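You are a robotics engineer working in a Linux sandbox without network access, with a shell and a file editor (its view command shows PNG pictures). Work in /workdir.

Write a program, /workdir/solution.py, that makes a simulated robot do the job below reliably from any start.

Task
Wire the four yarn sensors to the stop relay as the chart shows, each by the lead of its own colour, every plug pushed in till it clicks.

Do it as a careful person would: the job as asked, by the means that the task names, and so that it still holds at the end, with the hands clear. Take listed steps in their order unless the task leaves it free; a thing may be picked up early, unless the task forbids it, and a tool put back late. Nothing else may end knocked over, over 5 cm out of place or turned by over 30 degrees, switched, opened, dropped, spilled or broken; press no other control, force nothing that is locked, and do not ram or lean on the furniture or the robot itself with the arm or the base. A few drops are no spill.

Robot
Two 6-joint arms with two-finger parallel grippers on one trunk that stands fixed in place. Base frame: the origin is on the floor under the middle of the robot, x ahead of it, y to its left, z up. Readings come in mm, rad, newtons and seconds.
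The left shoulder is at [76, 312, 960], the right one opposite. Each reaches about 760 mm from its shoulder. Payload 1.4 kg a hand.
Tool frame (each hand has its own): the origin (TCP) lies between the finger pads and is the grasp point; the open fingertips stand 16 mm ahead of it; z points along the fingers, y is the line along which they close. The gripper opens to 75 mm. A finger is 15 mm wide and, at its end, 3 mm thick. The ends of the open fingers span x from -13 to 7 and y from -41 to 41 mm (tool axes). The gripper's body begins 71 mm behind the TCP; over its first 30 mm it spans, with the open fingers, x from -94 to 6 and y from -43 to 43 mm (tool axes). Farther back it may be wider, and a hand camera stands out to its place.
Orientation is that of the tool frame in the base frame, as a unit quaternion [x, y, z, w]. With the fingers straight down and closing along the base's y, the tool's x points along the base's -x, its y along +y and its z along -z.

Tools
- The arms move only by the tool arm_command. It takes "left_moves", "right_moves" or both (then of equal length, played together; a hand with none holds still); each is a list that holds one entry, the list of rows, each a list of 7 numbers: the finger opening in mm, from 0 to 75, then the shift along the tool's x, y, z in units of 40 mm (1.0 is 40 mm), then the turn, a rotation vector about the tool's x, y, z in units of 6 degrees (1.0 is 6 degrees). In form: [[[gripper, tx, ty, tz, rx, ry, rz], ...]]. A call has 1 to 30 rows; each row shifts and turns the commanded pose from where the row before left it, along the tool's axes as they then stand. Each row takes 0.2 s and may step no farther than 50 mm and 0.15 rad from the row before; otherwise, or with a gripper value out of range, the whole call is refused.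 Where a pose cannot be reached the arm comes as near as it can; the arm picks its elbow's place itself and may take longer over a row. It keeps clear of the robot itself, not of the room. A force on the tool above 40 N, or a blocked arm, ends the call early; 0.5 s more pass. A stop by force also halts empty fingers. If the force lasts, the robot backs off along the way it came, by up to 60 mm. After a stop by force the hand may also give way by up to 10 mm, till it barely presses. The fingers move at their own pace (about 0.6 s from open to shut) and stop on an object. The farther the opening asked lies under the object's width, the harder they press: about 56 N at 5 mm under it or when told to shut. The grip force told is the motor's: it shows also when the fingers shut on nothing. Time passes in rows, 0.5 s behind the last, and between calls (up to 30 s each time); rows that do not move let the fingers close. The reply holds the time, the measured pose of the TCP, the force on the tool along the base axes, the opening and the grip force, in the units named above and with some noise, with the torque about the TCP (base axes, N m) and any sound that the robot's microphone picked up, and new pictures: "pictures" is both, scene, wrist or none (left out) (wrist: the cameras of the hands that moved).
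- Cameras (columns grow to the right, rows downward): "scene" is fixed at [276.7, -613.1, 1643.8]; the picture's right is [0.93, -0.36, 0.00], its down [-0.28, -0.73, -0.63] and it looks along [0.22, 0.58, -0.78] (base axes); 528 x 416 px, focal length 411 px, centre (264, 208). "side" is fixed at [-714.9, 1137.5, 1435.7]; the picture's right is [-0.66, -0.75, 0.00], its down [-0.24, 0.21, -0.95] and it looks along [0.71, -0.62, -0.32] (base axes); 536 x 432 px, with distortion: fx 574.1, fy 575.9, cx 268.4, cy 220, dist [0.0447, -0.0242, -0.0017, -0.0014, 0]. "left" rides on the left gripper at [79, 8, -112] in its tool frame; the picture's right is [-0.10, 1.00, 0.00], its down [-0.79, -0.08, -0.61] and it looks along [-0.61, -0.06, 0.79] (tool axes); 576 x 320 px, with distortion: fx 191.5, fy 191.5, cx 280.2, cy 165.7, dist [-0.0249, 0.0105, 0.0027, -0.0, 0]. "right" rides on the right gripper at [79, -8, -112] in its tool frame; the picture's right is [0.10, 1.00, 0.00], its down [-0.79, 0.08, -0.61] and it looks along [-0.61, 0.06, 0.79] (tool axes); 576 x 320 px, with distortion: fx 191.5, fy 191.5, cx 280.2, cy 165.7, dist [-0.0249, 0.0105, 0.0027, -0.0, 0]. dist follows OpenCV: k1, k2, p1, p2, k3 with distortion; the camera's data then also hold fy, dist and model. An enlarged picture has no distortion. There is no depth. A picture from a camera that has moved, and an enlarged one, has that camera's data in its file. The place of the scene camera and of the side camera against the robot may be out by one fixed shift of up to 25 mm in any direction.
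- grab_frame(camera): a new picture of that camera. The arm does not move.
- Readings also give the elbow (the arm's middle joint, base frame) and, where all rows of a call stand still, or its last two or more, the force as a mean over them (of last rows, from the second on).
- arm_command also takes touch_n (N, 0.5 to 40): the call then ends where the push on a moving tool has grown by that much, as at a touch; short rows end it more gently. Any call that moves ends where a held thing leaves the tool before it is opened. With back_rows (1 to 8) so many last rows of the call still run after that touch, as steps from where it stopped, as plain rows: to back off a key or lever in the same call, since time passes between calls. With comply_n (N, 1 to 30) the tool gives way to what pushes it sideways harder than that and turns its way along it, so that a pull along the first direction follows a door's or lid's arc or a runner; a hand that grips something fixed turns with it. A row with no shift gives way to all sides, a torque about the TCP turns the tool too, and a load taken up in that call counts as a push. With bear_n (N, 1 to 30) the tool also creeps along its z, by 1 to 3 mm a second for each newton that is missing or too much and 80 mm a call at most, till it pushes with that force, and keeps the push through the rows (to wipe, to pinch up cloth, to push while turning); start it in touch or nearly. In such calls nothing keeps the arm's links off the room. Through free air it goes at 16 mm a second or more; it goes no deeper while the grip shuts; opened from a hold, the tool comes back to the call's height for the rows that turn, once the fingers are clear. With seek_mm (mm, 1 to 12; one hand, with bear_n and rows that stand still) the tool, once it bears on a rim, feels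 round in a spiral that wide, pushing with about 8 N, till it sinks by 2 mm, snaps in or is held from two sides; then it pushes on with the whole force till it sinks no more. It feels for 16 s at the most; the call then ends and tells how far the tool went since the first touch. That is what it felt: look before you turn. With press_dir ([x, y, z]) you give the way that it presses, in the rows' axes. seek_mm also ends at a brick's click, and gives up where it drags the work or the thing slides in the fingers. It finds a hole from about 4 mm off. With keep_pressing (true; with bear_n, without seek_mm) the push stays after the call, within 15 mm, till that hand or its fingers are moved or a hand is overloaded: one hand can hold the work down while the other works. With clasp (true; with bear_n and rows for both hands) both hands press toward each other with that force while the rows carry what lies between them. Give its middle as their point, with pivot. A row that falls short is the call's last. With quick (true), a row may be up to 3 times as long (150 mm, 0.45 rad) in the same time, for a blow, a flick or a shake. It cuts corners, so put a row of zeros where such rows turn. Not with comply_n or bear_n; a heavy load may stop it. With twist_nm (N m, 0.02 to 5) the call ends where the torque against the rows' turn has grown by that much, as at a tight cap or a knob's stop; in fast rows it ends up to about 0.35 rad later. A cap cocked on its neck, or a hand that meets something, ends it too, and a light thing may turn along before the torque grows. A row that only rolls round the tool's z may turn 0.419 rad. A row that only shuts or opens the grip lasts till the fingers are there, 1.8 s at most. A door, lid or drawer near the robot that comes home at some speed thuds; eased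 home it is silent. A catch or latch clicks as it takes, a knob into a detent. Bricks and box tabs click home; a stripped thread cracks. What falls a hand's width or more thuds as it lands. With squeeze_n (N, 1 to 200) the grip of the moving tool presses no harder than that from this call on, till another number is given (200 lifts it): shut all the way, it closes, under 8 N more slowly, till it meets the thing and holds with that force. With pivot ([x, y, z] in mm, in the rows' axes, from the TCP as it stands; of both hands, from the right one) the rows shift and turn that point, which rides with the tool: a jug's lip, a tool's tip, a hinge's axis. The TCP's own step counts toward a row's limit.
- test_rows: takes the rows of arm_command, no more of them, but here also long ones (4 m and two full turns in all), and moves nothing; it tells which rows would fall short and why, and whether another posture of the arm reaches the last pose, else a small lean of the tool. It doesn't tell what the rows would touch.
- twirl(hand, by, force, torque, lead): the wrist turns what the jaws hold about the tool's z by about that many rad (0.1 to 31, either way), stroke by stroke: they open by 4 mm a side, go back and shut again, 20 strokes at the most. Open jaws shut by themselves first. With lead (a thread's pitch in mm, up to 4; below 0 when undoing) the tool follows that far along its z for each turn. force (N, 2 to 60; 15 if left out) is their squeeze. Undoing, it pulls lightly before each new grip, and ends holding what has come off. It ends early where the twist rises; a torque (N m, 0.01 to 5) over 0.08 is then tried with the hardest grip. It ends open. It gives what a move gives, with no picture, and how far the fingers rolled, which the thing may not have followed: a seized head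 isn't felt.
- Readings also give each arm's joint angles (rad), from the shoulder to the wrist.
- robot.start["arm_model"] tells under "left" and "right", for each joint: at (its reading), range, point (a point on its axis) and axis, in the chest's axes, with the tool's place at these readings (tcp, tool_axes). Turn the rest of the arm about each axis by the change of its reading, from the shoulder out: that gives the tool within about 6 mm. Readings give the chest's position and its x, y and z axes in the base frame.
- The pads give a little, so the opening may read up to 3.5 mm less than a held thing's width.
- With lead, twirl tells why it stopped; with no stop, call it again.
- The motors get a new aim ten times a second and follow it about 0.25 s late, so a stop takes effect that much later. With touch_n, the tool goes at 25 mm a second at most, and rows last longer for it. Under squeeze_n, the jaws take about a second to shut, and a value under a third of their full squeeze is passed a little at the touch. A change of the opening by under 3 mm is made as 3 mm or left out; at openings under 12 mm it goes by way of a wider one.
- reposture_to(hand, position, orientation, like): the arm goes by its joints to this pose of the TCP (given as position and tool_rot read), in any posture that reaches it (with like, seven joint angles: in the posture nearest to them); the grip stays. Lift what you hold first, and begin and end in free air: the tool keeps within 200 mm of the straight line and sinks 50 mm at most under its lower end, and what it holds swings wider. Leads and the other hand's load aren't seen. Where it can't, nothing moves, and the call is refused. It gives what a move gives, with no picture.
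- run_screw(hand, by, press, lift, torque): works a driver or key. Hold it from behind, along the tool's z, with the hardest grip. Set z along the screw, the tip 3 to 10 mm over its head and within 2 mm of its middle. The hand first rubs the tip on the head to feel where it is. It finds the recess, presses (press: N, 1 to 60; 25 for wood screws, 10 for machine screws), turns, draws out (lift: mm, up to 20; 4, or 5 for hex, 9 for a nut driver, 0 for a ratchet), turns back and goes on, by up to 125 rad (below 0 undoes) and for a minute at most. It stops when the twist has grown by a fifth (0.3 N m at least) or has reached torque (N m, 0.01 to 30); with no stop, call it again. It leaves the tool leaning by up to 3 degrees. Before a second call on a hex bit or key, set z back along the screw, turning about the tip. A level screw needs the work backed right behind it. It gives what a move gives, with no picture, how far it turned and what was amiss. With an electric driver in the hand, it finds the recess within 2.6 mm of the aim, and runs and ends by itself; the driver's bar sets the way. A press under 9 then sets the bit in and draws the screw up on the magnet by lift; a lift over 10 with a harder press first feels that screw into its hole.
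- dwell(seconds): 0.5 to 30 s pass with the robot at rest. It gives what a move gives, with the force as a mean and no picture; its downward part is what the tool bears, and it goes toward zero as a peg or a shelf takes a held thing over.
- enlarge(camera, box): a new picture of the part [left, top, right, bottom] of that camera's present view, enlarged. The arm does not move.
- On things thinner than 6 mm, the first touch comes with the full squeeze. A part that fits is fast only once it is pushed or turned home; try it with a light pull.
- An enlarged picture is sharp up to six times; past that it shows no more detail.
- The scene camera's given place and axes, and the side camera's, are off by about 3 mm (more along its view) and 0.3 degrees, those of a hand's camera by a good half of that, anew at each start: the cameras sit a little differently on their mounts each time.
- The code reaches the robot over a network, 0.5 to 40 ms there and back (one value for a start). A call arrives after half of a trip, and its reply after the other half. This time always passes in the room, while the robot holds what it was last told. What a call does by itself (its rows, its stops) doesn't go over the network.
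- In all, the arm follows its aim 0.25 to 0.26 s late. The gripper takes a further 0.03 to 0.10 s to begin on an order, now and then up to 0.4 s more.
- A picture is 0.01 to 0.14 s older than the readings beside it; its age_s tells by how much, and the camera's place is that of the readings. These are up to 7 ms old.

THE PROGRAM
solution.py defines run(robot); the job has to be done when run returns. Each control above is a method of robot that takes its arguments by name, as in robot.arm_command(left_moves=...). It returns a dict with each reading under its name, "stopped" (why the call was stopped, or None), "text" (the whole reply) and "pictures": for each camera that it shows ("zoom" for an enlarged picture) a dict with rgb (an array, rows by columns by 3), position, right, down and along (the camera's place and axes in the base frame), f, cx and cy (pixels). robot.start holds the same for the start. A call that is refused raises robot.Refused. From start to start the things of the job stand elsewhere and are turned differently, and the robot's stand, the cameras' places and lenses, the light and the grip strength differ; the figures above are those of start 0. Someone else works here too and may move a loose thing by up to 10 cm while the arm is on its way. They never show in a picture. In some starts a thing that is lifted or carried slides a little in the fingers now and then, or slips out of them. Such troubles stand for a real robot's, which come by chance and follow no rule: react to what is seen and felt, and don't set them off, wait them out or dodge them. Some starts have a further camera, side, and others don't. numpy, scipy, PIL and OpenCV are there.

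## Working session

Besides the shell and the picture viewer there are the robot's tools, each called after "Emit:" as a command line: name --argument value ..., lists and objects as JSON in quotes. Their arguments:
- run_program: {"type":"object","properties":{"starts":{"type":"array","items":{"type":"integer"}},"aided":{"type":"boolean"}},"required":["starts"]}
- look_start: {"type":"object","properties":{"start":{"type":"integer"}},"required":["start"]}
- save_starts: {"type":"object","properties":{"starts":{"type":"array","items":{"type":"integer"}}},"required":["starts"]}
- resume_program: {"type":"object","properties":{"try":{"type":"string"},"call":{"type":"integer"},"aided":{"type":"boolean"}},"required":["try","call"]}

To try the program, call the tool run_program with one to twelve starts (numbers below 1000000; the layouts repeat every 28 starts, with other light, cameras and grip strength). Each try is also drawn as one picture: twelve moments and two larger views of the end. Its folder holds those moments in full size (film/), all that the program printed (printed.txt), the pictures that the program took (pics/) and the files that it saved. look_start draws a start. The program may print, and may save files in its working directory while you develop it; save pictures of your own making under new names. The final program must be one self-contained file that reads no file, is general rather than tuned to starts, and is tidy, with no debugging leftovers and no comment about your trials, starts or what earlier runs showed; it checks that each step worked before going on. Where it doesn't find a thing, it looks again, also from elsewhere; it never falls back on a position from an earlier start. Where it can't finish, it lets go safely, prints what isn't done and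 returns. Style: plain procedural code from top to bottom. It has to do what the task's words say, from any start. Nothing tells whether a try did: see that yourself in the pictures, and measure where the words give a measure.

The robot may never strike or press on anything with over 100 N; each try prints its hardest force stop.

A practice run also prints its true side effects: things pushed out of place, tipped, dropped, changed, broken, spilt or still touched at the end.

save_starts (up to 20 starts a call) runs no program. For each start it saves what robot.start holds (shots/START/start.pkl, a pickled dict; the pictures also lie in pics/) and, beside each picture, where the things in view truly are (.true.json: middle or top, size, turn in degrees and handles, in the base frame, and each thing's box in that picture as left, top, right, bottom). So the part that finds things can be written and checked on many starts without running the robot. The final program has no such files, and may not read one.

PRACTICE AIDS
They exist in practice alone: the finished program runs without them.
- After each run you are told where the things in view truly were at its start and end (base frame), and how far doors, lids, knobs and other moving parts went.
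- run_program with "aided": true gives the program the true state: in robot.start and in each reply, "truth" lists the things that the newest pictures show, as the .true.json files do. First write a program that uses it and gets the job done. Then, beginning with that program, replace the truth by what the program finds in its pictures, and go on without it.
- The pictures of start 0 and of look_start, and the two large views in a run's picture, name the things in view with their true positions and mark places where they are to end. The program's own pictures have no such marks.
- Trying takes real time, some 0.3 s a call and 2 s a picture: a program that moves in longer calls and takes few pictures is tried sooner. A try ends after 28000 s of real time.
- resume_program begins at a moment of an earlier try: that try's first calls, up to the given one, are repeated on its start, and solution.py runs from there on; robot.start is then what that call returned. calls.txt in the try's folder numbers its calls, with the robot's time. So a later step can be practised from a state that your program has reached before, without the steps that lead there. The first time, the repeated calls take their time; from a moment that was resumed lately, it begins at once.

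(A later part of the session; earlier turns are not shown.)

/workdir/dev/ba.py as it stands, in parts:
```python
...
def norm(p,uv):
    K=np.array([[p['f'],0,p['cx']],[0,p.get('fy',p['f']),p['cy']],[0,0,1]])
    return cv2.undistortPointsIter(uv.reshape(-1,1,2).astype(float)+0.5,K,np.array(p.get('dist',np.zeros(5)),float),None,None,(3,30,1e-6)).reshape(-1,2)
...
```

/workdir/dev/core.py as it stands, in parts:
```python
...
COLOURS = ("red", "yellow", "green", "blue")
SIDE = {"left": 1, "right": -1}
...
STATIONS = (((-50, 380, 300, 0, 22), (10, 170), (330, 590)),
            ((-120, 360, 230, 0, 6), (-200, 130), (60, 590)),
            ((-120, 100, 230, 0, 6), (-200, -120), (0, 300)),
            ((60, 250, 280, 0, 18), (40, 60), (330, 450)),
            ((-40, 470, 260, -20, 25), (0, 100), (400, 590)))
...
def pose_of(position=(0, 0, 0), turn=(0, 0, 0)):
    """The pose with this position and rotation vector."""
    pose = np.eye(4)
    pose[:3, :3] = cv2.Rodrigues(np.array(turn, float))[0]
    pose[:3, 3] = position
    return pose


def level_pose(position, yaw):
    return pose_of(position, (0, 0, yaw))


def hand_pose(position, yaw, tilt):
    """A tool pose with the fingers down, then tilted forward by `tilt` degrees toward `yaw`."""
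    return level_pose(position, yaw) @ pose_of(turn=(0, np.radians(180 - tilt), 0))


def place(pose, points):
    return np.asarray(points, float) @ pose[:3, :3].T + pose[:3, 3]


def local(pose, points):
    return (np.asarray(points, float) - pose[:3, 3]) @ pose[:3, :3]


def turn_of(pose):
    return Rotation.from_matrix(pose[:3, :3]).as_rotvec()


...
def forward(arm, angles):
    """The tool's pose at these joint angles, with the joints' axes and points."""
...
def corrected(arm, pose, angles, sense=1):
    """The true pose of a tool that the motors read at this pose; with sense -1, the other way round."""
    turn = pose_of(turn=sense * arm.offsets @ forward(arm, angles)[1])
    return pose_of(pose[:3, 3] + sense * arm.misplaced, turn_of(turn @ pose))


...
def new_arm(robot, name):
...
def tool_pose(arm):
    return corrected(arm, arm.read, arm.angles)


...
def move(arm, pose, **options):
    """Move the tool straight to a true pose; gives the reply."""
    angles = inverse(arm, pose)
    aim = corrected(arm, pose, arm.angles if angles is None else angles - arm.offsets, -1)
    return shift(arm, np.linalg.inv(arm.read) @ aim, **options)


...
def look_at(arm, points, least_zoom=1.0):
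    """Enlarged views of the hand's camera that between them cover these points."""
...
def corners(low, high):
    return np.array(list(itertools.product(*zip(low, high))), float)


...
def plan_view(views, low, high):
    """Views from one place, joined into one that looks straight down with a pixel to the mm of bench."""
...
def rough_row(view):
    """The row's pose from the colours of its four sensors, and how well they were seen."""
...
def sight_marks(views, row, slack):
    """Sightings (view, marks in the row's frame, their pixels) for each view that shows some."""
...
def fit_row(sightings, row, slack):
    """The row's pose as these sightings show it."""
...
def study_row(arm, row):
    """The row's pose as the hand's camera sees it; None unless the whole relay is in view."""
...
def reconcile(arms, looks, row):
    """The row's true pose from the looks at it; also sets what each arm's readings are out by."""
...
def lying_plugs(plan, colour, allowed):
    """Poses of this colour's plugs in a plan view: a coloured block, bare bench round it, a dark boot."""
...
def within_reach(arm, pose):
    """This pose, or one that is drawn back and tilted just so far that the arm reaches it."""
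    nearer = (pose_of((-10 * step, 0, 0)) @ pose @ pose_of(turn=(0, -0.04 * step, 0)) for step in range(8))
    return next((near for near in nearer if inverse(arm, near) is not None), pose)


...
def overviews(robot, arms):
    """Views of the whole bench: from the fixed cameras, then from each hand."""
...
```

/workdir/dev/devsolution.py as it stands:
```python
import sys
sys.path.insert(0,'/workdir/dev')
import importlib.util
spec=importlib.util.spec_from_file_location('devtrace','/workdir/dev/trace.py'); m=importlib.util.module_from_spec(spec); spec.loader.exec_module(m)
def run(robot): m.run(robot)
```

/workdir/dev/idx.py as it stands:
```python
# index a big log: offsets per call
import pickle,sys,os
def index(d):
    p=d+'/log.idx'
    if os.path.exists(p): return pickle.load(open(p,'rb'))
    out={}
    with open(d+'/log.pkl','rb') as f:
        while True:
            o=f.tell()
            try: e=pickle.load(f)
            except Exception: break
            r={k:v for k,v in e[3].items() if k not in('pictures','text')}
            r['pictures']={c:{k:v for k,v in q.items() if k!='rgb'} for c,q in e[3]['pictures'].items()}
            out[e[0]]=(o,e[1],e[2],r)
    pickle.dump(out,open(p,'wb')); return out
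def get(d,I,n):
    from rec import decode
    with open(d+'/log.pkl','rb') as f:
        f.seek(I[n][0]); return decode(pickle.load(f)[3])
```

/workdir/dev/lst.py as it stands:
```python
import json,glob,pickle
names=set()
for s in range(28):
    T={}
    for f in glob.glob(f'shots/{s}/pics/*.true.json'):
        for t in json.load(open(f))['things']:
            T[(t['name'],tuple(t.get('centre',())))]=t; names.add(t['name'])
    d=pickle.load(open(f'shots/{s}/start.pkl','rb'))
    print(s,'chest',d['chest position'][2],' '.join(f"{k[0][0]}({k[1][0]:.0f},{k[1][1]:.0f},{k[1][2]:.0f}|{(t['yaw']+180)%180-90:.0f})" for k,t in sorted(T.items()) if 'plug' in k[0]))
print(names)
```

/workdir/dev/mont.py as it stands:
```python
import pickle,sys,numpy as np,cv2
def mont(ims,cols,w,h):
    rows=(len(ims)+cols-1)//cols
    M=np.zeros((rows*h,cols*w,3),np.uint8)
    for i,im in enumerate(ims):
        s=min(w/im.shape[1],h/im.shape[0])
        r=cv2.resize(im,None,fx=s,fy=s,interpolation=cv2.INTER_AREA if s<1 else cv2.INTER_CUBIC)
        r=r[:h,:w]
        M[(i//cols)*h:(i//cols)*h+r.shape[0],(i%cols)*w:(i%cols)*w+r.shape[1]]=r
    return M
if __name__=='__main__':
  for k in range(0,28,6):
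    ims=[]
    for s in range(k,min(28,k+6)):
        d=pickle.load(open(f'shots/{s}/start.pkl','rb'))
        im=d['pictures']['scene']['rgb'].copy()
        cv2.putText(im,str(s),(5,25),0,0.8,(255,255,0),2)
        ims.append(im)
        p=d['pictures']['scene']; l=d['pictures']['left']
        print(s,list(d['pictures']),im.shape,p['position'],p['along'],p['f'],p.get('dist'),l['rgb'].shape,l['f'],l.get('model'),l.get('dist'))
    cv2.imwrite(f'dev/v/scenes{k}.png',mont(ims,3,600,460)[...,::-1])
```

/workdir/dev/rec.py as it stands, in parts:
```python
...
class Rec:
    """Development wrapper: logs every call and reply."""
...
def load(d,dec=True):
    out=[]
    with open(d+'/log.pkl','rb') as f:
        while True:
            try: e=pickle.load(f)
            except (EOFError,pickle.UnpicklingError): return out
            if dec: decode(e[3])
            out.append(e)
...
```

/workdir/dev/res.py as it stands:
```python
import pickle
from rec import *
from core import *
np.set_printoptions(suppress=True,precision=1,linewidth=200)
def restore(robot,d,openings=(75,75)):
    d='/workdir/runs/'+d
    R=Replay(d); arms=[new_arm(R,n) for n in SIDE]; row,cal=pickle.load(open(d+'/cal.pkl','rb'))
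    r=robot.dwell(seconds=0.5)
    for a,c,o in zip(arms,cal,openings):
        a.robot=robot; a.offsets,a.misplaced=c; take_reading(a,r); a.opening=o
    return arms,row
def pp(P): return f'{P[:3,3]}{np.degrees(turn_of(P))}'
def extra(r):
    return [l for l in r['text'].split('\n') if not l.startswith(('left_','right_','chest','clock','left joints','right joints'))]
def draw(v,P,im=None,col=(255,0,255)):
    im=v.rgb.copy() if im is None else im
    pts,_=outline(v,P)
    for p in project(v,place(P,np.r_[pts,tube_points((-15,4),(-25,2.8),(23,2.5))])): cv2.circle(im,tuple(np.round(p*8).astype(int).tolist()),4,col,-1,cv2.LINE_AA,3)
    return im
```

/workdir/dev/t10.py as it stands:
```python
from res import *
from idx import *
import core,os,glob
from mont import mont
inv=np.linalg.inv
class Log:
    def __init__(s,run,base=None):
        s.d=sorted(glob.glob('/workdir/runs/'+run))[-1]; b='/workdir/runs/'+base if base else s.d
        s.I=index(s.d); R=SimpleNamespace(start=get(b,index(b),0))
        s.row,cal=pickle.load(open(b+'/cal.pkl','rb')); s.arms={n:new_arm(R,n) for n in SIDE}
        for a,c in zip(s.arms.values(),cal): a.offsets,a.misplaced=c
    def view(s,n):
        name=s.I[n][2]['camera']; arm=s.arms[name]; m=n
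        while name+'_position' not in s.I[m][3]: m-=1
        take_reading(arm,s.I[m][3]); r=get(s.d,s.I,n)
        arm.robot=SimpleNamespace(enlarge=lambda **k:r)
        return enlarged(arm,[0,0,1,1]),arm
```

View /workdir/dev/v/a.png

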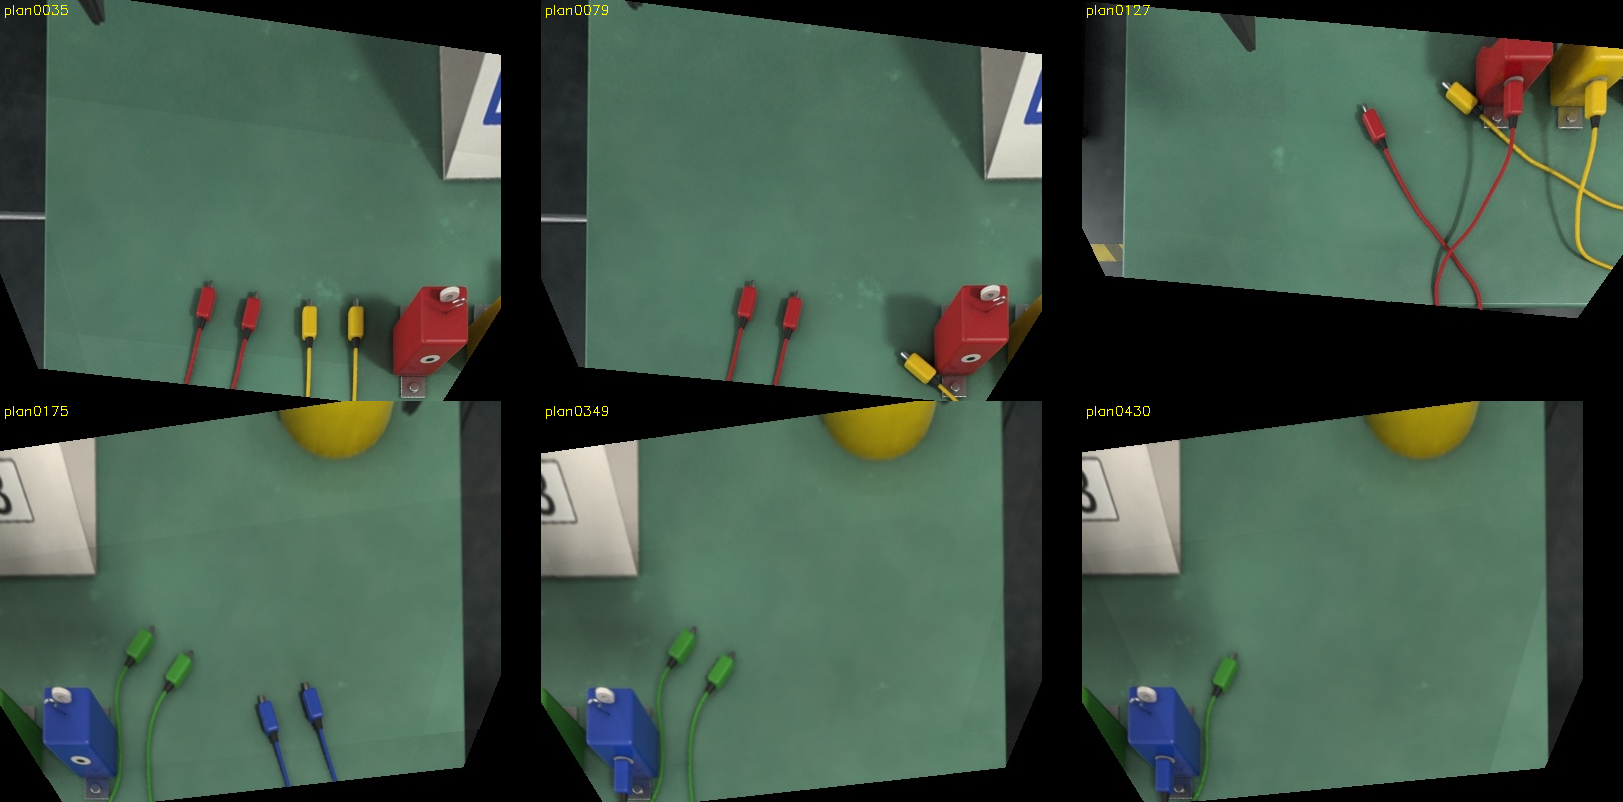

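```bash
cd /workdir/dev; cat > t22.py <<'E'
# collect row sightings (pose of row in camera frame) from logs
from t10 import *
import sys
out={}
for run in sys.argv[1:]:
    L=Log(run); looks=[]
    ends=[int(l.split()[0]) for l in open(L.d+'/trace.txt') if '  approach' in l and 'none' not in l][:12]
    cal=[n for n in range(1,28) if L.I[n][1]=='enlarge' and L.I[n-1][1]=='arm_command']
    for n in cal+[e-10 for e in ends]:
        if L.I[n][1]!='enlarge': n-=1
        v,arm=L.view(n); s=sight_marks([v],L.row,30); m=n+1
        while L.I[m][1]=='enlarge': s+=sight_marks([L.view(m)[0]],L.row,30); m+=1
        if sum(len(x[1]) for x in s)<4: continue
        seen=fit_row(s,L.row,70)
        looks.append((arm.name,n,arm.angles.copy(),arm.read.copy(),inv(tool_pose(arm))@seen,sum(len(x[1]) for x in s)))
    for a in L.arms.values(): a.robot=None; a.lens=None
    out[run]=(L.arms,L.row,looks)
pickle.dump(out,open('looks.pkl','wb'))
E
python3 t22.py 018_start3 019_start13 019_start24; cat > t23.py <<'E'
from t10 import *
D=pickle.load(open('looks.pkl','rb'))
for (run,(arms,row,looks)),ry in zip(D.items(),(4,50.3,-49.6)):
    print(run,pp(row)); T=level_pose((489,ry,780),0)
    for name,n,q,read,rel,k in sorted(looks,key=lambda l:l[:2]):
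        true=T@inv(rel)
        print(name[0],n,k,read[:3,3].round(),true[:3,3]-read[:3,3],np.degrees(turn_of(true@inv(read))),'model res',pp(inv(corrected(arms[name],read,q)@rel)@row))
E
python3 t23.py | awk 'NR<4 || !/^r [23][0-9][0-9] 5/' | cut -c1-170
```

```text
018_start3 [488.4   3.5 780. ][0.  0.  0.1]
l 3 31 [422. 107. 910.] [-0.5  5.5  0.9] [ 1.2  0.6 -2.7] model res [0.8 1.6 1.2][ 0.  -0.   0.1]
l 7 25 [406.  -4. 870.] [-1.2  5.2 -0.5] [ 2.   1.2 -2.5] model res [-0.4  1.2 -0.6][0.  0.3 0.1]
l 11 25 [450.   5. 923.] [-1.8  2.4 -1. ] [ 1.2  1.3 -2.9] model res [-0.8 -1.8 -0.7][-0.   0.1 -0.1]
l 51 4 [422. 153. 794.] [-3.5  5.6  1.2] [ 1.9  1.2 -2.4] model res [-2.3  1.6  1.1][0.1 0.1 0.1]
l 116 6 [418. -70. 791.] [-3.5  5.1 -1.2] [ 2.2  1.3 -2.6] model res [-2.1  0.8 -1.5][ 0.   0.5 -0.1]
r 16 33 [ 424. -155.  910.] [ 2.5 -5.4 -1.3] [-4.4  2.4 -0.5] model res [ 0.4 -0.6 -0.6][ 0.  -0.  -0.2]
r 20 26 [403. -43. 870.] [ 4.5 -7.8 -1.2] [-5.1  1.  -0.6] model res [ 1.6 -2.9 -0.6][ 0.   0.1 -0. ]
r 24 22 [451. -52. 923.] [ 1.8 -3.4  0.2] [-5.1  1.4  0.5] model res [-1.   1.6  0.9][-0.1 -0.1  0.2]
r 1250 6 [414.  78. 792.] [ 5.  -7.5 -5.3] [-5.5 -0.5 -1.3] model res [ 1.2 -3.4 -3.3][-0.4 -0.7 -0.6]
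r 1267 6 [416.  77. 791.] [ 4.4 -6.7 -4.7] [-5.5 -0.3 -1.2] model res [ 0.7 -2.4 -3. ][-0.3 -0.5 -0.5]
r 1284 6 [416.  78. 793.] [ 5.7 -6.1 -5.3] [-5.6 -0.5 -1.9] model res [ 1.3 -2.6 -3.2][-0.4 -0.8 -1.2]
019_start13 [488.6  53.4 780. ][0.  0.  0.1]
l 3 33 [414. 187. 910.] [-0.6 -3.4  9.1] [-1.  -1.9 -1.1] model res [1.3 1.4 2.1][ 0.  -0.1 -0. ]
l 7 28 [391.  77. 870.] [-3.8 -5.1  8.4] [-1.4 -1.1 -0.9] model res [-1.9 -0.1  1.2][-0.   0.1  0.1]
l 11 26 [441.  84. 921.] [-1.8 -6.3  5.3] [-1.5 -1.2 -1. ] model res [-0.1 -1.6 -1.8][-0.   0.1 -0.1]
l 53 6 [419. 211. 773.] [-4.1 -0.5 10.3] [-0.8 -1.8 -1. ] model res [-2.1  4.4  3.4][-0. -0.  0.]
l 95 5 [422. 284. 775.] [-3.4 -0.9 11.5] [-0.3 -2.2 -1.2] model res [-2.   3.8  4.6][ 0.  -0.2 -0.1]
l 143 6 [422.  80. 772.] [-5.9 -4.4  7.6] [-1.4 -1.6 -1.4] model res [-4.1 -0.1  1.1][-0.1 -0.4 -0.4]
r 16 29 [412. -74. 910.] [ 2.9 -0.6 -0.9] [-0.7  0.9  2.3] model res [1.3 0.2 0.5][-0.  -0.2 -0.1]
r 20 27 [401.   0. 883.] [ 3.  -2.1 -1.2] [-1.2  1.3  2.2] model res [ 0.5 -1.3 -0.2][ 0.   0.1 -0.1]
r 24 27 [412.  10. 897.] [ 1.6  0.3 -1.7] [-1.1  1.4  2.5] model res [-1.2  1.6 -0.7][0.  0.2 0.2]
r 193 6 [ 417. -175.  783.] [-0.8  0.1  1.3] [-1.5  1.5  2.4] model res [-3.2  1.1  0.5][-0.4  0.3  0.1]
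r 403 4 [ 460. -103.  792.] [-1.3 -0.2 -0.7] [-1.5  1.7  2.2] model res [-3.4  0.8 -0.5][-0.3  0.4 -0.1]
019_start24 [488.5 -51.  780. ][ 0.   0.  -0.2]
l 3 32 [419.  78. 911.] [ 2.   4.8 -0.9] [ 1.1  2.  -0.3] model res [0.3 0.2 0.9][-0.  -0.1  0.1]
l 7 27 [402. -32. 870.] [ 3.   6.7 -2.1] [ 1.7  1.8 -0.4] model res [ 0.4  2.2 -0.8][0.  0.2 0. ]
l 11 26 [447. -25. 921.] [ 2.3  3.6 -2.1] [ 1.4  1.9 -0.6] model res [-0.  -1.4 -0.5][-0.  -0.  -0.2]
l 52 6 [417. 101. 780.] [-0.4  6.3 -0.8] [ 1.3  1.9 -0.4] model res [-2.3  1.7  1. ][ 0.  -0.1  0. ]
l 115 5 [ 411. -120.  784.] [ 0.3  6.8 -4.4] [ 2.1  1.5 -0.5] model res [-2.4  2.2 -2.6][ 0.2 -0.  -0. ]
l 156 5 [414. 175. 783.] [-1.9  3.1 -0.3] [ 0.9  1.9 -0.6] model res [-4.1 -1.7  1.3][ 0.1 -0.3 -0.1]
l 197 4 [416. -32. 782.] [-0.3  6.1 -2.2] [ 1.7  1.6 -0.5] model res [-2.7  1.3 -0.5][ 0.  -0.1 -0.1]
r 16 34 [ 418. -183.  911.] [ 0.2 -4.   1.1] [-2.6  1.   3.8] model res [ 1.7 -2.2  0.3][-0.2 -0.2 -0.2]
r 20 27 [401. -74. 869.] [-1.6 -3.7  0.4] [-3.5  1.4  3.5] model res [-0.7 -1.2 -0.5][ 0.   0.2 -0. ]
r 24 26 [447. -81. 922.] [-2.3 -0.4  0.5] [-2.5  1.6  4.3] model res [-1.2  2.3 -0.1][ 0.1 -0.   0.2]
r 282 4 [423. -71. 779.] [-3.5 -3.5 -0.5] [-3.3  1.2  4.4] model res [-2.7 -0.1 -1.2][0.2 0.1 0.8]
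```

```bash
cd /workdir/dev; cat > t24.py <<'E'
from t10 import *
D=pickle.load(open('looks.pkl','rb'))
def model(arm,read,q,p):
    T,ax,pt=forward(arm,q)
    lever=np.cross(ax,(0.5*(T[:3,3]+pt[5]))-pt)[:,2]/400   # sag lever
    d=np.radians(p[:7]-p[7:14]*lever)
    T2=forward(arm,q+d)[0]
    rot=pose_of(turn=np.radians(p[20:23]))
    out=read@inv(T)@T2@pose_of(p[14:17],np.radians(p[23:26]))
    out=pose_of(out[:3,3]+p[17:20],turn_of(rot@out)); return out
V={'joints':[3]*7+[0]*7+[0]*12,'j+sag':[3]*7+[1]*7+[0]*12,'j+sag+cam':[3]*7+[1]*7+[1.5]*3+[0]*6+[.2]*3,
   'j+sag+tool':[1]*7+[1]*7+[10]*3+[0]*6+[3]*3,'j+sag+base':[3]*7+[1]*7+[1.5]*3+[10]*3+[0]*3+[.2]*3}
for (run,(arms,row,looks)),ry in zip(D.items(),(4,50.3,-49.6)):
  T=level_pose((489,ry,780),0)
  for nm in SIDE:
    LL=[l for l in looks if l[0]==nm]; print(run,nm,len(LL))
    for k,s in V.items():
        s=np.array(s,float)
        def f(x):
            o=[]
            for _,n,q,read,rel,c in LL:
                m=inv(model(arms[nm],read,q,x*s))@T@inv(rel); o+=[m[:3,3]/1,np.degrees(turn_of(m))/.15]
            return np.r_[np.concatenate(o),x]
        r=least_squares(f,np.zeros(26)); e=r.fun[:-26].reshape(-1,6); p=r.x*s
        print(f'  {k:11s} cost {2*r.cost:5.1f} pos {e[:,:3].std():.2f} rot {e[:,3:].std()*.15:.2f}',p[[0,1,3,4,5,6]],p[[8,10,11,12]],p[14:17],p[23:])
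E
python3 t24.py | cut -c1-170
```

```text
018_start3 left 5
  joints      cost  46.2 pos 1.50 rot 0.12 [-0.3  0.  -0.2  1.1 -0.7 -3.2] [0. 0. 0. 0.] [0. 0. 0.] [0. 0. 0.]
  j+sag       cost  40.1 pos 1.31 rot 0.11 [-0.3 -0.7  0.1  1.  -0.6 -3.1] [ 0.7 -0.5  1.3  0.8] [0. 0. 0.] [0. 0. 0.]
  j+sag+cam   cost  26.4 pos 0.89 rot 0.10 [-0.2 -0.4  0.2  0.3 -0.4 -3.1] [ 0.6 -0.2  0.8  0.5] [-0.7  0.7 -2.6] [0.  0.3 0. ]
  j+sag+tool  cost  15.8 pos 0.67 rot 0.10 [-0.2  0.  -0.  -0.1 -0.2 -0.3] [ 0.6 -0.1  0.4  0.2] [-0.4  3.1 -5.1] [0.1 0.6 2.9]
  j+sag+base  cost  16.0 pos 0.60 rot 0.10 [ 0.   0.9  0.3 -0.4 -0.5 -2.9] [ 0.1 -0.1  0.4  0.5] [ 1.1 -0.  -0.5] [-0.1  0.2  0. ]
018_start3 right 6
  joints      cost 167.8 pos 1.97 rot 0.33 [ 0.4  3.1 -5.1  5.8  3.7 -0.4] [0. 0. 0. 0.] [0. 0. 0.] [0. 0. 0.]
  j+sag       cost 155.2 pos 1.75 rot 0.32 [ 0.4  4.2 -5.   5.5  3.7 -0.4] [-0.9 -0.2  1.4 -1.9] [0. 0. 0.] [0. 0. 0.]
  j+sag+cam   cost 134.3 pos 1.49 rot 0.31 [ 0.1  4.  -4.1  5.   3.3 -0.6] [-0.9 -0.1  0.8 -1.5] [-1.7  3.  -1.8] [ 0.1 -0.2 -0. ]
  j+sag+tool  cost 162.6 pos 1.57 rot 0.31 [-0.2  3.2 -2.   3.9  3.2 -0.1] [-0.5 -1.2  0.3 -1.3] [-3.9  5.7 -4.6] [ 0.2 -0.3 -0.9]
  j+sag+base  cost  96.8 pos 0.92 rot 0.30 [-0.3  3.3 -1.6  3.   3.4 -1. ] [-0.7  0.   0.  -1. ] [ 1.6 -1.1 -1. ] [-0.1 -0.3  0. ]
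019_start13 left 6
  joints      cost 114.1 pos 2.30 rot 0.14 [ 0.4 -2.4  2.1 -1.8 -0.6 -0.5] [0. 0. 0. 0.] [0. 0. 0.] [0. 0. 0.]
  j+sag       cost  91.0 pos 1.78 rot 0.17 [ 0.4 -4.3  3.2 -1.8 -0.6 -0.4] [ 2.  -1.6  0.5  0.3] [0. 0. 0.] [0. 0. 0.]
  j+sag+cam   cost  60.7 pos 1.19 rot 0.14 [ 0.4 -2.7  2.2 -2.5 -0.6 -0.5] [ 1.5 -0.8  0.   0. ] [ 0.6  1.  -5.4] [ 0.   0.1 -0. ]
  j+sag+tool  cost  43.4 pos 1.05 rot 0.13 [ 0.2 -0.8  0.7 -2.6 -0.6 -0.1] [ 0.8  0.1 -0.6 -0.1] [  1.6   1.8 -11. ] [ 0.1 -0.   0.5]
  j+sag+base  cost  22.4 pos 0.59 rot 0.12 [ 0.   0.7  0.3 -3.2 -0.8 -0.8] [ 0.2 -0.  -0.3 -0. ] [ 0.4  0.1 -0.5] [ 0. -0.  0.]
019_start13 right 8
  joints      cost  92.2 pos 1.68 rot 0.14 [-0.5  0.9 -1.5  1.6 -1.2 -2.7] [0. 0. 0. 0.] [0. 0. 0.] [0. 0. 0.]
  j+sag       cost  79.5 pos 1.55 rot 0.11 [-0.5 -0.1 -0.4  1.4 -1.2 -2.7] [ 1.  -1.7  1.5  0.2] [0. 0. 0.] [0. 0. 0.]
  j+sag+cam   cost  47.1 pos 0.99 rot 0.10 [-0.5 -0.1  0.6  0.2 -1.  -2.7] [ 0.5 -1.   1.   0.1] [-3.5  1.8 -0.8] [ 0.   0.4 -0. ]
  j+sag+tool  cost  32.7 pos 0.88 rot 0.10 [-0.5 -0.   0.7 -0.3 -0.7 -0.3] [ 0.3 -0.4  0.9  0. ] [-4.3  1.6 -1.6] [-0.2  0.6 -2.5]
  j+sag+base  cost  28.0 pos 0.66 rot 0.11 [-0.  -0.4  2.1 -0.7 -1.  -2.3] [ 0.3 -0.7  0.9  0.2] [0.2 0.4 0.3] [ 0.1  0.2 -0. ]
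019_start24 left 7
  joints      cost 106.1 pos 1.92 rot 0.13 [-0.7  0.9 -1.6  2.5 -0.6 -1.1] [0. 0. 0. 0.] [0. 0. 0.] [0. 0. 0.]
  j+sag       cost  96.2 pos 1.75 rot 0.13 [-0.7  0.1 -1.4  2.3 -0.6 -1.1] [ 0.7 -0.2  1.7  0.1] [0. 0. 0.] [0. 0. 0.]
  j+sag+cam   cost  48.1 pos 1.08 rot 0.10 [-0.5  0.5 -0.9  1.4 -0.3 -1. ] [0.5 0.3 0.6 0. ] [-3.8 -0.8 -2.9] [0.1 0.2 0. ]
  j+sag+tool  cost  33.6 pos 1.02 rot 0.10 [-0.4  0.6 -0.6  1.1 -0.1 -0.1] [0.5 0.3 0.2 0. ] [-5.2 -0.4 -4.3] [0.2 0.4 0.8]
  j+sag+base  cost  16.2 pos 0.63 rot 0.08 [ 0.   0.6  0.3  0.7 -0.3 -0.4] [0.3 0.3 0.2 0.1] [ 0.5  0.3 -0.4] [ 0.  0. -0.]
019_start24 right 5
  joints      cost 119.5 pos 1.99 rot 0.28 [ 0.3  0.6 -1.3  2.3  0.3 -4.2] [0. 0. 0. 0.] [0. 0. 0.] [0. 0. 0.]
  j+sag       cost 108.1 pos 1.79 rot 0.27 [ 0.3  0.2 -0.6  2.1  0.3 -4.2] [ 0.4 -1.   1.6  0.9] [0. 0. 0.] [0. 0. 0.]
  j+sag+cam   cost  70.1 pos 1.05 rot 0.24 [ 0.4  0.8 -0.3  1.   0.5 -4.3] [ 0.  -0.5  0.7  0.6] [-1.8  0.6 -3.3] [-0.1  0.5 -0. ]
  j+sag+tool  cost  53.3 pos 0.89 rot 0.24 [ 0.3  0.7 -0.2  0.5  0.8 -0.4] [ 0.3 -0.3  0.4  0.3] [-1.5 -1.6 -5.1] [-0.3  0.8 -3.9]
  j+sag+base  cost  52.8 pos 0.62 rot 0.24 [ 0.4  1.4  0.3  0.2  0.5 -4.2] [-0.4 -0.2  0.3  0.7] [ 1.7 -0.1 -0.8] [-0.1  0.3 -0. ]
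```

```bash
cd /workdir; cat > dev/exp_cal.py <<'E'
from res import *
import core
inv=np.linalg.inv
POSES=((70,130,130,-20,25),(100,-30,50,0,38),(-10,40,150,10,30),(60,270,100,-25,32),(130,200,50,0,30),(40,60,130,25,50))
def run(robot):
    robot=Rec(robot); arms=[new_arm(robot,n) for n in SIDE]
    for a in arms:
        a.home=hand_pose((250,a.side*470,990),0,0); move(a,a.home)
    row,_=rough_row(next(overviews(robot,arms))); looks=[]; out=[]; sv=[]
    for arm in arms:
        first=True
        for i,(back,aside,up,yaw,tilt) in enumerate(POSES):
            move(arm,row@hand_pose((-back,arm.side*aside,up),arm.side*np.radians(yaw),tilt),rest=2)
            if first: seen=study_row(arm,row); k=99
            else:
                s=sight_marks(look_at(arm,place(row,corners((0,-245,0),(0,245,20))),2.4),row,25)
                k=len({tuple(m) for x in s for m in x[1]}); seen=fit_row(s,row,70) if k>3 else None
            print(arm.name[0],i,k,robot.n,end='; ')
            if seen is not None:
                first=False; rel=inv(tool_pose(arm))@seen
                looks.append((arm,arm.angles,arm.read,arm.read@rel)); out.append((arm.name,i,arm.angles,arm.read,rel,k))
                row=reconcile(arms,looks,row)
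        move(arm,row@hand_pose((-80,arm.side*200,200),0,20))
        (x,y,z,yaw,tilt),low,high=STATIONS[0]
        move(arm,within_reach(arm,row@hand_pose((x,arm.side*y,z),0,tilt)),rest=1)
        area=place(row,corners((*low,-40),(*high,-40))*(1,arm.side,1)); V=look_at(arm,area,3.0)
        sv.append((arm.name,arm.angles,arm.read,V,area))
        move(arm,arm.home)
    for a in arms: a.robot=None; a.lens=None
    pickle.dump(({a.name:a for a in arms},row,out,sv),open('exp.pkl','wb'))
E
cat > solution.py <<'E'
import sys
sys.path.insert(0,'/workdir/dev')
def run(robot):
    import exp_cal; exp_cal.run(robot)
E
```

```text
(no output)
```

Emit:
run_program --starts '[13,3,7,20,0,21]'

```text
start 13: the program ran to its end; ended at 60 s after 55 calls; force stops 0; side effects: none; picture: runs/020_start13/film.png
truly, at the start (base frame, mm): red lead middle [424.0, 494.0, 742.0]; red plug middle [560.0, 485.0, 746.0], turned -104.0 degrees; red plug middle [549.0, 440.0, 746.0], turned -104.0 degrees; yellow lead middle [405.0, 360.0, 742.0]; yellow plug middle [541.0, 382.0, 746.0], turned -90.0 degrees; yellow plug middle [540.0, 336.0, 746.0], turned -90.0 degrees; green lead middle [481.0, -210.0, 742.0]; green plug middle [620.0, -222.0, 746.0], turned -123.0 degrees; green plug middle [595.0, -260.0, 746.0], turned -123.0 degrees; blue lead middle [425.0, -411.0, 742.0]; blue plug middle [547.0, -350.0, 746.0], turned -73.0 degrees; blue plug middle [560.0, -394.0, 746.0], turned -73.0 degrees
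truly, at the end (base frame, mm): red lead middle [424.0, 494.0, 742.0]; red plug middle [560.0, 485.0, 746.0], turned -104.0 degrees; red plug middle [549.0, 440.0, 746.0], turned -104.0 degrees; yellow lead middle [405.0, 360.0, 742.0]; yellow plug middle [541.0, 382.0, 746.0], turned -90.0 degrees; yellow plug middle [540.0, 336.0, 746.0], turned -90.0 degrees; green lead middle [481.0, -210.0, 742.0]; green plug middle [620.0, -222.0, 746.0], turned -123.0 degrees; green plug middle [595.0, -260.0, 746.0], turned -123.0 degrees; blue lead middle [425.0, -411.0, 742.0]; blue plug middle [547.0, -350.0, 746.0], turned -73.0 degrees; blue plug middle [560.0, -394.0, 746.0], turned -73.0 degrees
l 0 99 7; l 1 10 10; l 2 10 14; l 3 12 16; l 4 11 19; l 5 9 22; r 0 99 33; r 1 12 36; r 2 11 40; r 3 10 42; r 4 11 45; r 5 9 48;

start 3: the program ran to its end; ended at 59 s after 55 calls; force stops 0; side effects: none; picture: runs/020_start3/film.png
truly, at the start (base frame, mm): red lead middle [487.0, 491.0, 742.0]; red plug middle [624.0, 486.0, 746.0], turned -102.0 degrees; red plug middle [614.0, 441.0, 746.0], turned -102.0 degrees; yellow lead middle [419.0, 351.0, 742.0]; yellow plug middle [557.0, 356.0, 746.0], turned -97.0 degrees; yellow plug middle [551.0, 311.0, 746.0], turned -97.0 degrees; green lead middle [572.0, -355.0, 743.0]; green plug middle [673.0, -263.0, 746.0], turned -58.0 degrees; green plug middle [698.0, -302.0, 746.0], turned -58.0 degrees; blue lead middle [456.0, -380.0, 742.0]; blue plug middle [590.0, -402.0, 746.0], turned -109.0 degrees; blue plug middle [575.0, -446.0, 746.0], turned -101.0 degrees
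truly, at the end (base frame, mm): red lead middle [487.0, 491.0, 742.0]; red plug middle [624.0, 486.0, 746.0], turned -102.0 degrees; red plug middle [614.0, 441.0, 746.0], turned -102.0 degrees; yellow lead middle [419.0, 351.0, 742.0]; yellow plug middle [557.0, 356.0, 746.0], turned -97.0 degrees; yellow plug middle [551.0, 311.0, 746.0], turned -97.0 degrees; green lead middle [572.0, -355.0, 743.0]; green plug middle [673.0, -263.0, 746.0], turned -58.0 degrees; green plug middle [698.0, -302.0, 746.0], turned -58.0 degrees; blue lead middle [456.0, -380.0, 742.0]; blue plug middle [590.0, -402.0, 746.0], turned -109.0 degrees; blue plug middle [575.0, -446.0, 746.0], turned -101.0 degrees
l 0 99 7; l 1 12 10; l 2 10 14; l 3 10 16; l 4 12 19; l 5 9 22; r 0 99 33; r 1 11 36; r 2 11 40; r 3 12 42; r 4 11 45; r 5 9 48;

start 7: the program ran to its end; ended at 58 s after 55 calls; force stops 0; side effects: none; picture: runs/020_start7/film.png
truly, at the start (base frame, mm): red lead middle [499.0, 569.0, 742.0]; red plug middle [636.0, 570.0, 746.0], turned -99.0 degrees; red plug middle [629.0, 525.0, 746.0], turned -99.0 degrees; yellow lead middle [456.0, 381.0, 742.0]; yellow plug middle [570.0, 451.0, 746.0], turned -61.0 degrees; yellow plug middle [592.0, 411.0, 746.0], turned -61.0 degrees; green lead middle [456.0, -234.0, 742.0]; green plug middle [579.0, -174.0, 746.0], turned -74.0 degrees; green plug middle [592.0, -218.0, 746.0], turned -74.0 degrees; blue lead middle [425.0, -322.0, 742.0]; blue plug middle [555.0, -280.0, 746.0], turned -82.0 degrees; blue plug middle [561.0, -325.0, 746.0], turned -82.0 degrees
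truly, at the end (base frame, mm): red lead middle [499.0, 569.0, 742.0]; red plug middle [636.0, 570.0, 746.0], turned -99.0 degrees; red plug middle [629.0, 525.0, 746.0], turned -99.0 degrees; yellow lead middle [456.0, 381.0, 742.0]; yellow plug middle [570.0, 451.0, 746.0], turned -61.0 degrees; yellow plug middle [592.0, 411.0, 746.0], turned -61.0 degrees; green lead middle [456.0, -234.0, 742.0]; green plug middle [579.0, -174.0, 746.0], turned -74.0 degrees; green plug middle [592.0, -218.0, 746.0], turned -74.0 degrees; blue lead middle [425.0, -322.0, 742.0]; blue plug middle [555.0, -280.0, 746.0], turned -82.0 degrees; blue plug middle [561.0, -325.0, 746.0], turned -82.0 degrees
l 0 99 7; l 1 10 10; l 2 10 14; l 3 12 16; l 4 11 19; l 5 9 22; r 0 99 33; r 1 11 36; r 2 12 40; r 3 12 42; r 4 12 45; r 5 9 48;

start 20: the program ran to its end; ended at 58 s after 55 calls; force stops 0; side effects: none; picture: runs/020_start20/film.png
truly, at the start (base frame, mm): red lead middle [617.0, 521.0, 742.0]; red plug middle [754.0, 500.0, 746.0], turned -107.0 degrees; red plug middle [736.0, 458.0, 746.0], turned -115.0 degrees; yellow lead middle [606.0, 454.0, 743.0]; yellow plug middle [727.0, 388.0, 746.0], turned -129.0 degrees; yellow plug middle [698.0, 352.0, 746.0], turned -130.0 degrees; green lead middle [561.0, -270.0, 742.0]; green plug middle [675.0, -194.0, 746.0], turned -66.0 degrees; green plug middle [694.0, -236.0, 746.0], turned -66.0 degrees; blue lead middle [385.0, -399.0, 742.0]; blue plug middle [511.0, -345.0, 746.0], turned -77.0 degrees; blue plug middle [521.0, -390.0, 746.0], turned -77.0 degrees
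truly, at the end (base frame, mm): red lead middle [617.0, 521.0, 742.0]; red plug middle [754.0, 500.0, 746.0], turned -107.0 degrees; red plug middle [736.0, 458.0, 746.0], turned -115.0 degrees; yellow lead middle [606.0, 454.0, 743.0]; yellow plug middle [727.0, 388.0, 746.0], turned -129.0 degrees; yellow plug middle [698.0, 352.0, 746.0], turned -130.0 degrees; green lead middle [561.0, -270.0, 742.0]; green plug middle [675.0, -194.0, 746.0], turned -66.0 degrees; green plug middle [694.0, -236.0, 746.0], turned -66.0 degrees; blue lead middle [385.0, -399.0, 742.0]; blue plug middle [511.0, -345.0, 746.0], turned -77.0 degrees; blue plug middle [521.0, -390.0, 746.0], turned -77.0 degrees
l 0 99 7; l 1 12 10; l 2 11 14; l 3 9 16; l 4 11 19; l 5 9 22; r 0 99 33; r 1 11 36; r 2 10 40; r 3 10 42; r 4 11 45; r 5 9 48;

start 0: the program ran to its end; ended at 59 s after 55 calls; force stops 0; side effects: none; picture: runs/020_start0/film.png
truly, at the start (base frame, mm): red lead middle [652.0, 377.0, 742.0]; red plug middle [750.0, 473.0, 746.0], turned -56.0 degrees; red plug middle [776.0, 435.0, 746.0], turned -56.0 degrees; yellow lead middle [406.0, 359.0, 742.0]; yellow plug middle [534.0, 409.0, 746.0], turned -79.0 degrees; yellow plug middle [543.0, 364.0, 746.0], turned -79.0 degrees; green lead middle [467.0, -349.0, 742.0]; green plug middle [567.0, -255.0, 746.0], turned -56.0 degrees; green plug middle [592.0, -294.0, 746.0], turned -56.0 degrees; blue lead middle [620.0, -269.0, 744.0]; blue plug middle [750.0, -232.0, 746.0], turned -84.0 degrees; blue plug middle [755.0, -278.0, 746.0], turned -84.0 degrees
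truly, at the end (base frame, mm): red lead middle [652.0, 377.0, 742.0]; red plug middle [750.0, 473.0, 746.0], turned -56.0 degrees; red plug middle [776.0, 435.0, 746.0], turned -56.0 degrees; yellow lead middle [406.0, 359.0, 742.0]; yellow plug middle [534.0, 409.0, 746.0], turned -79.0 degrees; yellow plug middle [543.0, 364.0, 746.0], turned -79.0 degrees; green lead middle [467.0, -349.0, 742.0]; green plug middle [567.0, -255.0, 746.0], turned -56.0 degrees; green plug middle [592.0, -294.0, 746.0], turned -56.0 degrees; blue lead middle [620.0, -269.0, 744.0]; blue plug middle [750.0, -232.0, 746.0], turned -84.0 degrees; blue plug middle [755.0, -278.0, 746.0], turned -84.0 degrees
l 0 99 7; l 1 10 10; l 2 10 14; l 3 12 16; l 4 11 19; l 5 8 22; r 0 99 33; r 1 12 36; r 2 10 40; r 3 12 42; r 4 11 45; r 5 9 48;

start 21: the program ran to its end; ended at 58 s after 55 calls; force stops 0; side effects: none; picture: runs/020_start21/film.png
truly, at the start (base frame, mm): red lead middle [439.0, 389.0, 742.0]; red plug middle [572.0, 417.0, 746.0], turned -87.0 degrees; red plug middle [574.0, 370.0, 746.0], turned -84.0 degrees; yellow lead middle [515.0, 360.0, 743.0]; yellow plug middle [634.0, 408.0, 746.0], turned -85.0 degrees; yellow plug middle [659.0, 367.0, 746.0], turned -80.0 degrees; green lead middle [660.0, -160.0, 742.0]; green plug middle [784.0, -220.0, 746.0], turned -126.0 degrees; green plug middle [757.0, -257.0, 746.0], turned -126.0 degrees; blue lead middle [552.0, -474.0, 742.0]; blue plug middle [647.0, -375.0, 746.0], turned -53.0 degrees; blue plug middle [674.0, -412.0, 746.0], turned -53.0 degrees
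truly, at the end (base frame, mm): red lead middle [439.0, 389.0, 742.0]; red plug middle [572.0, 417.0, 746.0], turned -87.0 degrees; red plug middle [574.0, 370.0, 746.0], turned -84.0 degrees; yellow lead middle [515.0, 360.0, 743.0]; yellow plug middle [634.0, 408.0, 746.0], turned -85.0 degrees; yellow plug middle [659.0, 367.0, 746.0], turned -80.0 degrees; green lead middle [660.0, -160.0, 742.0]; green plug middle [784.0, -220.0, 746.0], turned -126.0 degrees; green plug middle [757.0, -257.0, 746.0], turned -126.0 degrees; blue lead middle [552.0, -474.0, 742.0]; blue plug middle [647.0, -375.0, 746.0], turned -53.0 degrees; blue plug middle [674.0, -412.0, 746.0], turned -53.0 degrees
l 0 99 7; l 1 11 10; l 2 11 14; l 3 9 16; l 4 11 19; l 5 9 22; r 0 99 33; r 1 12 36; r 2 10 40; r 3 11 42; r 4 11 45; r 5 9 48;
```

```bash
cd /workdir/dev; cp devsolution.py ../solution.py; cat > t25.py <<'E'
from t10 import *
import json
def truth(i):
    out={}
    for f in glob.glob(f'/workdir/shots/{i}/**/*.true.json',recursive=True):
        J=json.load(open(f)); J=J if isinstance(J,list) else J.get('things',J)
        for t in J:
            if 'plug' in t['name']: out[tuple(t['middle'])]=t['name'].split()[0]
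    return out
DATA=[]
for i in (13,3,7,20,0,21):
    arms,row,looks,sv=pickle.load(open(f'../runs/020_start{i}/exp.pkl','rb')); T=truth(i); rays=[]
    for name,q,read,V,area in sv:
        plan=plan_view(V,area.min(0)-40,area.max(0)+40); tool=V[0].pose@inv(arms[name].camera)
        for c in COLOURS:
            for sc,P in lying_plugs(plan,c,True):
                m=[np.array(p)+(0,0,.5) for p,k in T.items() if k==c and np.linalg.norm(p-P[:3,3])<20]
                if m and sc>1.3: rays.append((name,q,read,local(tool,P[:3,3]),m[0]))
    DATA.append((arms,row,looks,rays))
pickle.dump(DATA,open('cal6.pkl','wb'))
E
python3 t25.py; cat > t26.py <<'E'
from t10 import *
DATA=pickle.load(open('cal6.pkl','rb'))
def lin(arm,q):
    T,ax,pt=forward(arm,q); J=np.cross(ax,T[:3,3]-pt); return ax,J,np.cross(ax,(0.5*(T[:3,3]+pt[5]))-pt)[:,2]/400
def model(K,K0,read,p,full):
    d=np.radians(p[:7]-p[10:17]*K[2]); d0=np.radians(p[:7]-p[10:17]*K0[2])
    return pose_of(read[:3,3]+p[7:10]+full*(d@K[1]-d0@K0[1]),turn_of(pose_of(turn=d@K[0])@read))
for tag,full,s in (('old',0,[2.5]*7+[4]*3+[0]*7),('full',1,[.1,1.5,0,1.5,2,2,2.5]+[4]*3+[0]*7),('full j0',1,[1,1.5,0,1.5,2,2,2.5]+[4]*3+[0]*7),('sag',1,[.1,1.5,0,1.5,2,2,2.5]+[4]*3+[.5]*7)):
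  for sub in ((0,1,2),(0,1,3),(0,1,2,3),(0,1,2,4),(0,1,2,3,4,5)):
    E=[];R=[];PP=[]; s=np.array(s,float)
    for arms,row,looks,rays in DATA:
        LL=[(l[0],lin(arms[l[0]],l[2]),l[3],l[4]) for l in looks if l[1] in sub]; K0={n:[l[1] for l in LL if l[0]==n][0] for n in SIDE}
        def un(x): return row@level_pose((15*x[0],15*x[1],0),np.radians(.8)*x[2]),dict(zip(SIDE,x[3:].reshape(2,-1)*s))
        def f(x):
            T,P=un(x); o=[]
            for n,K,read,rel in LL:
                m=inv(model(K,K0[n],read,P[n],full))@T@inv(rel); o+=[m[:3,3]/(1 if full else 2),np.degrees(turn_of(m))/(.2 if full else .3)]
            return np.r_[np.concatenate(o),x]
        r=least_squares(f,np.zeros(37),method='lm'); T,P=un(r.x); R.append(r.fun[:-37].std()); PP+=list(P.values())
        for nm in SIDE:
            e=[]
            for n,q,read,pt,tr in rays:
                if n==nm:
                    tool=model(lin(arms[n],q),K0[n],read,P[n],full); eye=(tool@arms[n].camera)[:3,3]; d=place(tool,pt)-eye
                    e.append(local(T,eye+d*(746.5-eye[2])/d[2])[:2]-(tr-(489,0,0))[:2])
            E.append(np.mean(e,0))
        m=(E[-1][1]+E[-2][1])/2; m={2:-50.3,4:-4}.get(len(E),m); E[-1][1]-=m; E[-2][1]-=m
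    E=np.array(E); print(f'{tag:8s}{str(sub):19s} res {np.mean(R):.2f} rms',np.sqrt((E**2).mean(0)),'x',E[:,0].round().astype(int),'y',E[:,1].round().astype(int))
  print(np.mean(PP,0),np.std(PP,0))
E
python3 t26.py
```

```text
Traceback (most recent call last):
  File "/workdir/dev/t25.py", line 12, in <module>
    arms,row,looks,sv=pickle.load(open(f'../runs/020_start{i}/exp.pkl','rb')); T=truth(i); rays=[]
                                                                                 ~~~~~^^^
  File "/workdir/dev/t25.py", line 8, in truth
    if 'plug' in t['name']: out[tuple(t['middle'])]=t['name'].split()[0]
                                      ~^^^^^^^^^^
KeyError: 'middle'
Traceback (most recent call last):
  File "/workdir/dev/t26.py", line 2, in <module>
    DATA=pickle.load(open('cal6.pkl','rb'))
                     ~~~~^^^^^^^^^^^^^^^^^
FileNotFoundError: [Errno 2] No such file or directory: 'cal6.pkl'
```

```bash
cd /workdir/dev; grep -o "\['[a-z_ ]*'\]" lst.py | sort -u | tr '\n' ' '; K=$(grep -o "middle[a-z_]*" lst.py | head -1); sed -i "s/t\['middle'\]/t['$K']/" t25.py; python3 t25.py; python3 t26.py
```

```text
['chest position'] ['name'] ['things'] ['yaw'] Traceback (most recent call last):
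  File "/workdir/dev/t25.py", line 12, in <module>
    arms,row,looks,sv=pickle.load(open(f'../runs/020_start{i}/exp.pkl','rb')); T=truth(i); rays=[]
                                                                                 ~~~~~^^^
  File "/workdir/dev/t25.py", line 8, in truth
    if 'plug' in t['name']: out[tuple(t[''])]=t['name'].split()[0]
                                      ~^^^^
KeyError: ''
Traceback (most recent call last):
  File "/workdir/dev/t26.py", line 2, in <module>
    DATA=pickle.load(open('cal6.pkl','rb'))
                     ~~~~^^^^^^^^^^^^^^^^^
FileNotFoundError: [Errno 2] No such file or directory: 'cal6.pkl'
```

```bash
cd /workdir/dev; python3 -c "
import json,glob
J=json.load(open(glob.glob('/workdir/shots/3/**/*.true.json',recursive=True)[0])); print([t for t in J['things'] if 'plug' in t['name']][:1], J['things'][0])"; cat lst.py
```

```text
[{'name': 'red plug', 'centre': [624.0, 486.0, 746.0], 'size': [13.0, 13.0, 50.0], 'yaw': -102.0, 'tilt': 90, 'foot_top_z': [740.0, 753.0], 'box': [219, 308, 238, 316]}] {'name': 'red lead', 'centre': [487.0, 491.0, 742.0], 'corners': [[398.0, 525.0, 742.0], [390.0, 496.0, 742.0], [592.0, 446.0, 746.0], [602.0, 491.0, 746.0]], 'top_z': 746.0, 'box': [238, 304, 328, 333]}
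import json,glob,pickle
names=set()
for s in range(28):
    T={}
    for f in glob.glob(f'shots/{s}/pics/*.true.json'):
        for t in json.load(open(f))['things']:
            T[(t['name'],tuple(t.get('centre',())))]=t; names.add(t['name'])
    d=pickle.load(open(f'shots/{s}/start.pkl','rb'))
    print(s,'chest',d['chest position'][2],' '.join(f"{k[0][0]}({k[1][0]:.0f},{k[1][1]:.0f},{k[1][2]:.0f}|{(t['yaw']+180)%180-90:.0f})" for k,t in sorted(T.items()) if 'plug' in k[0]))
print(names)
```

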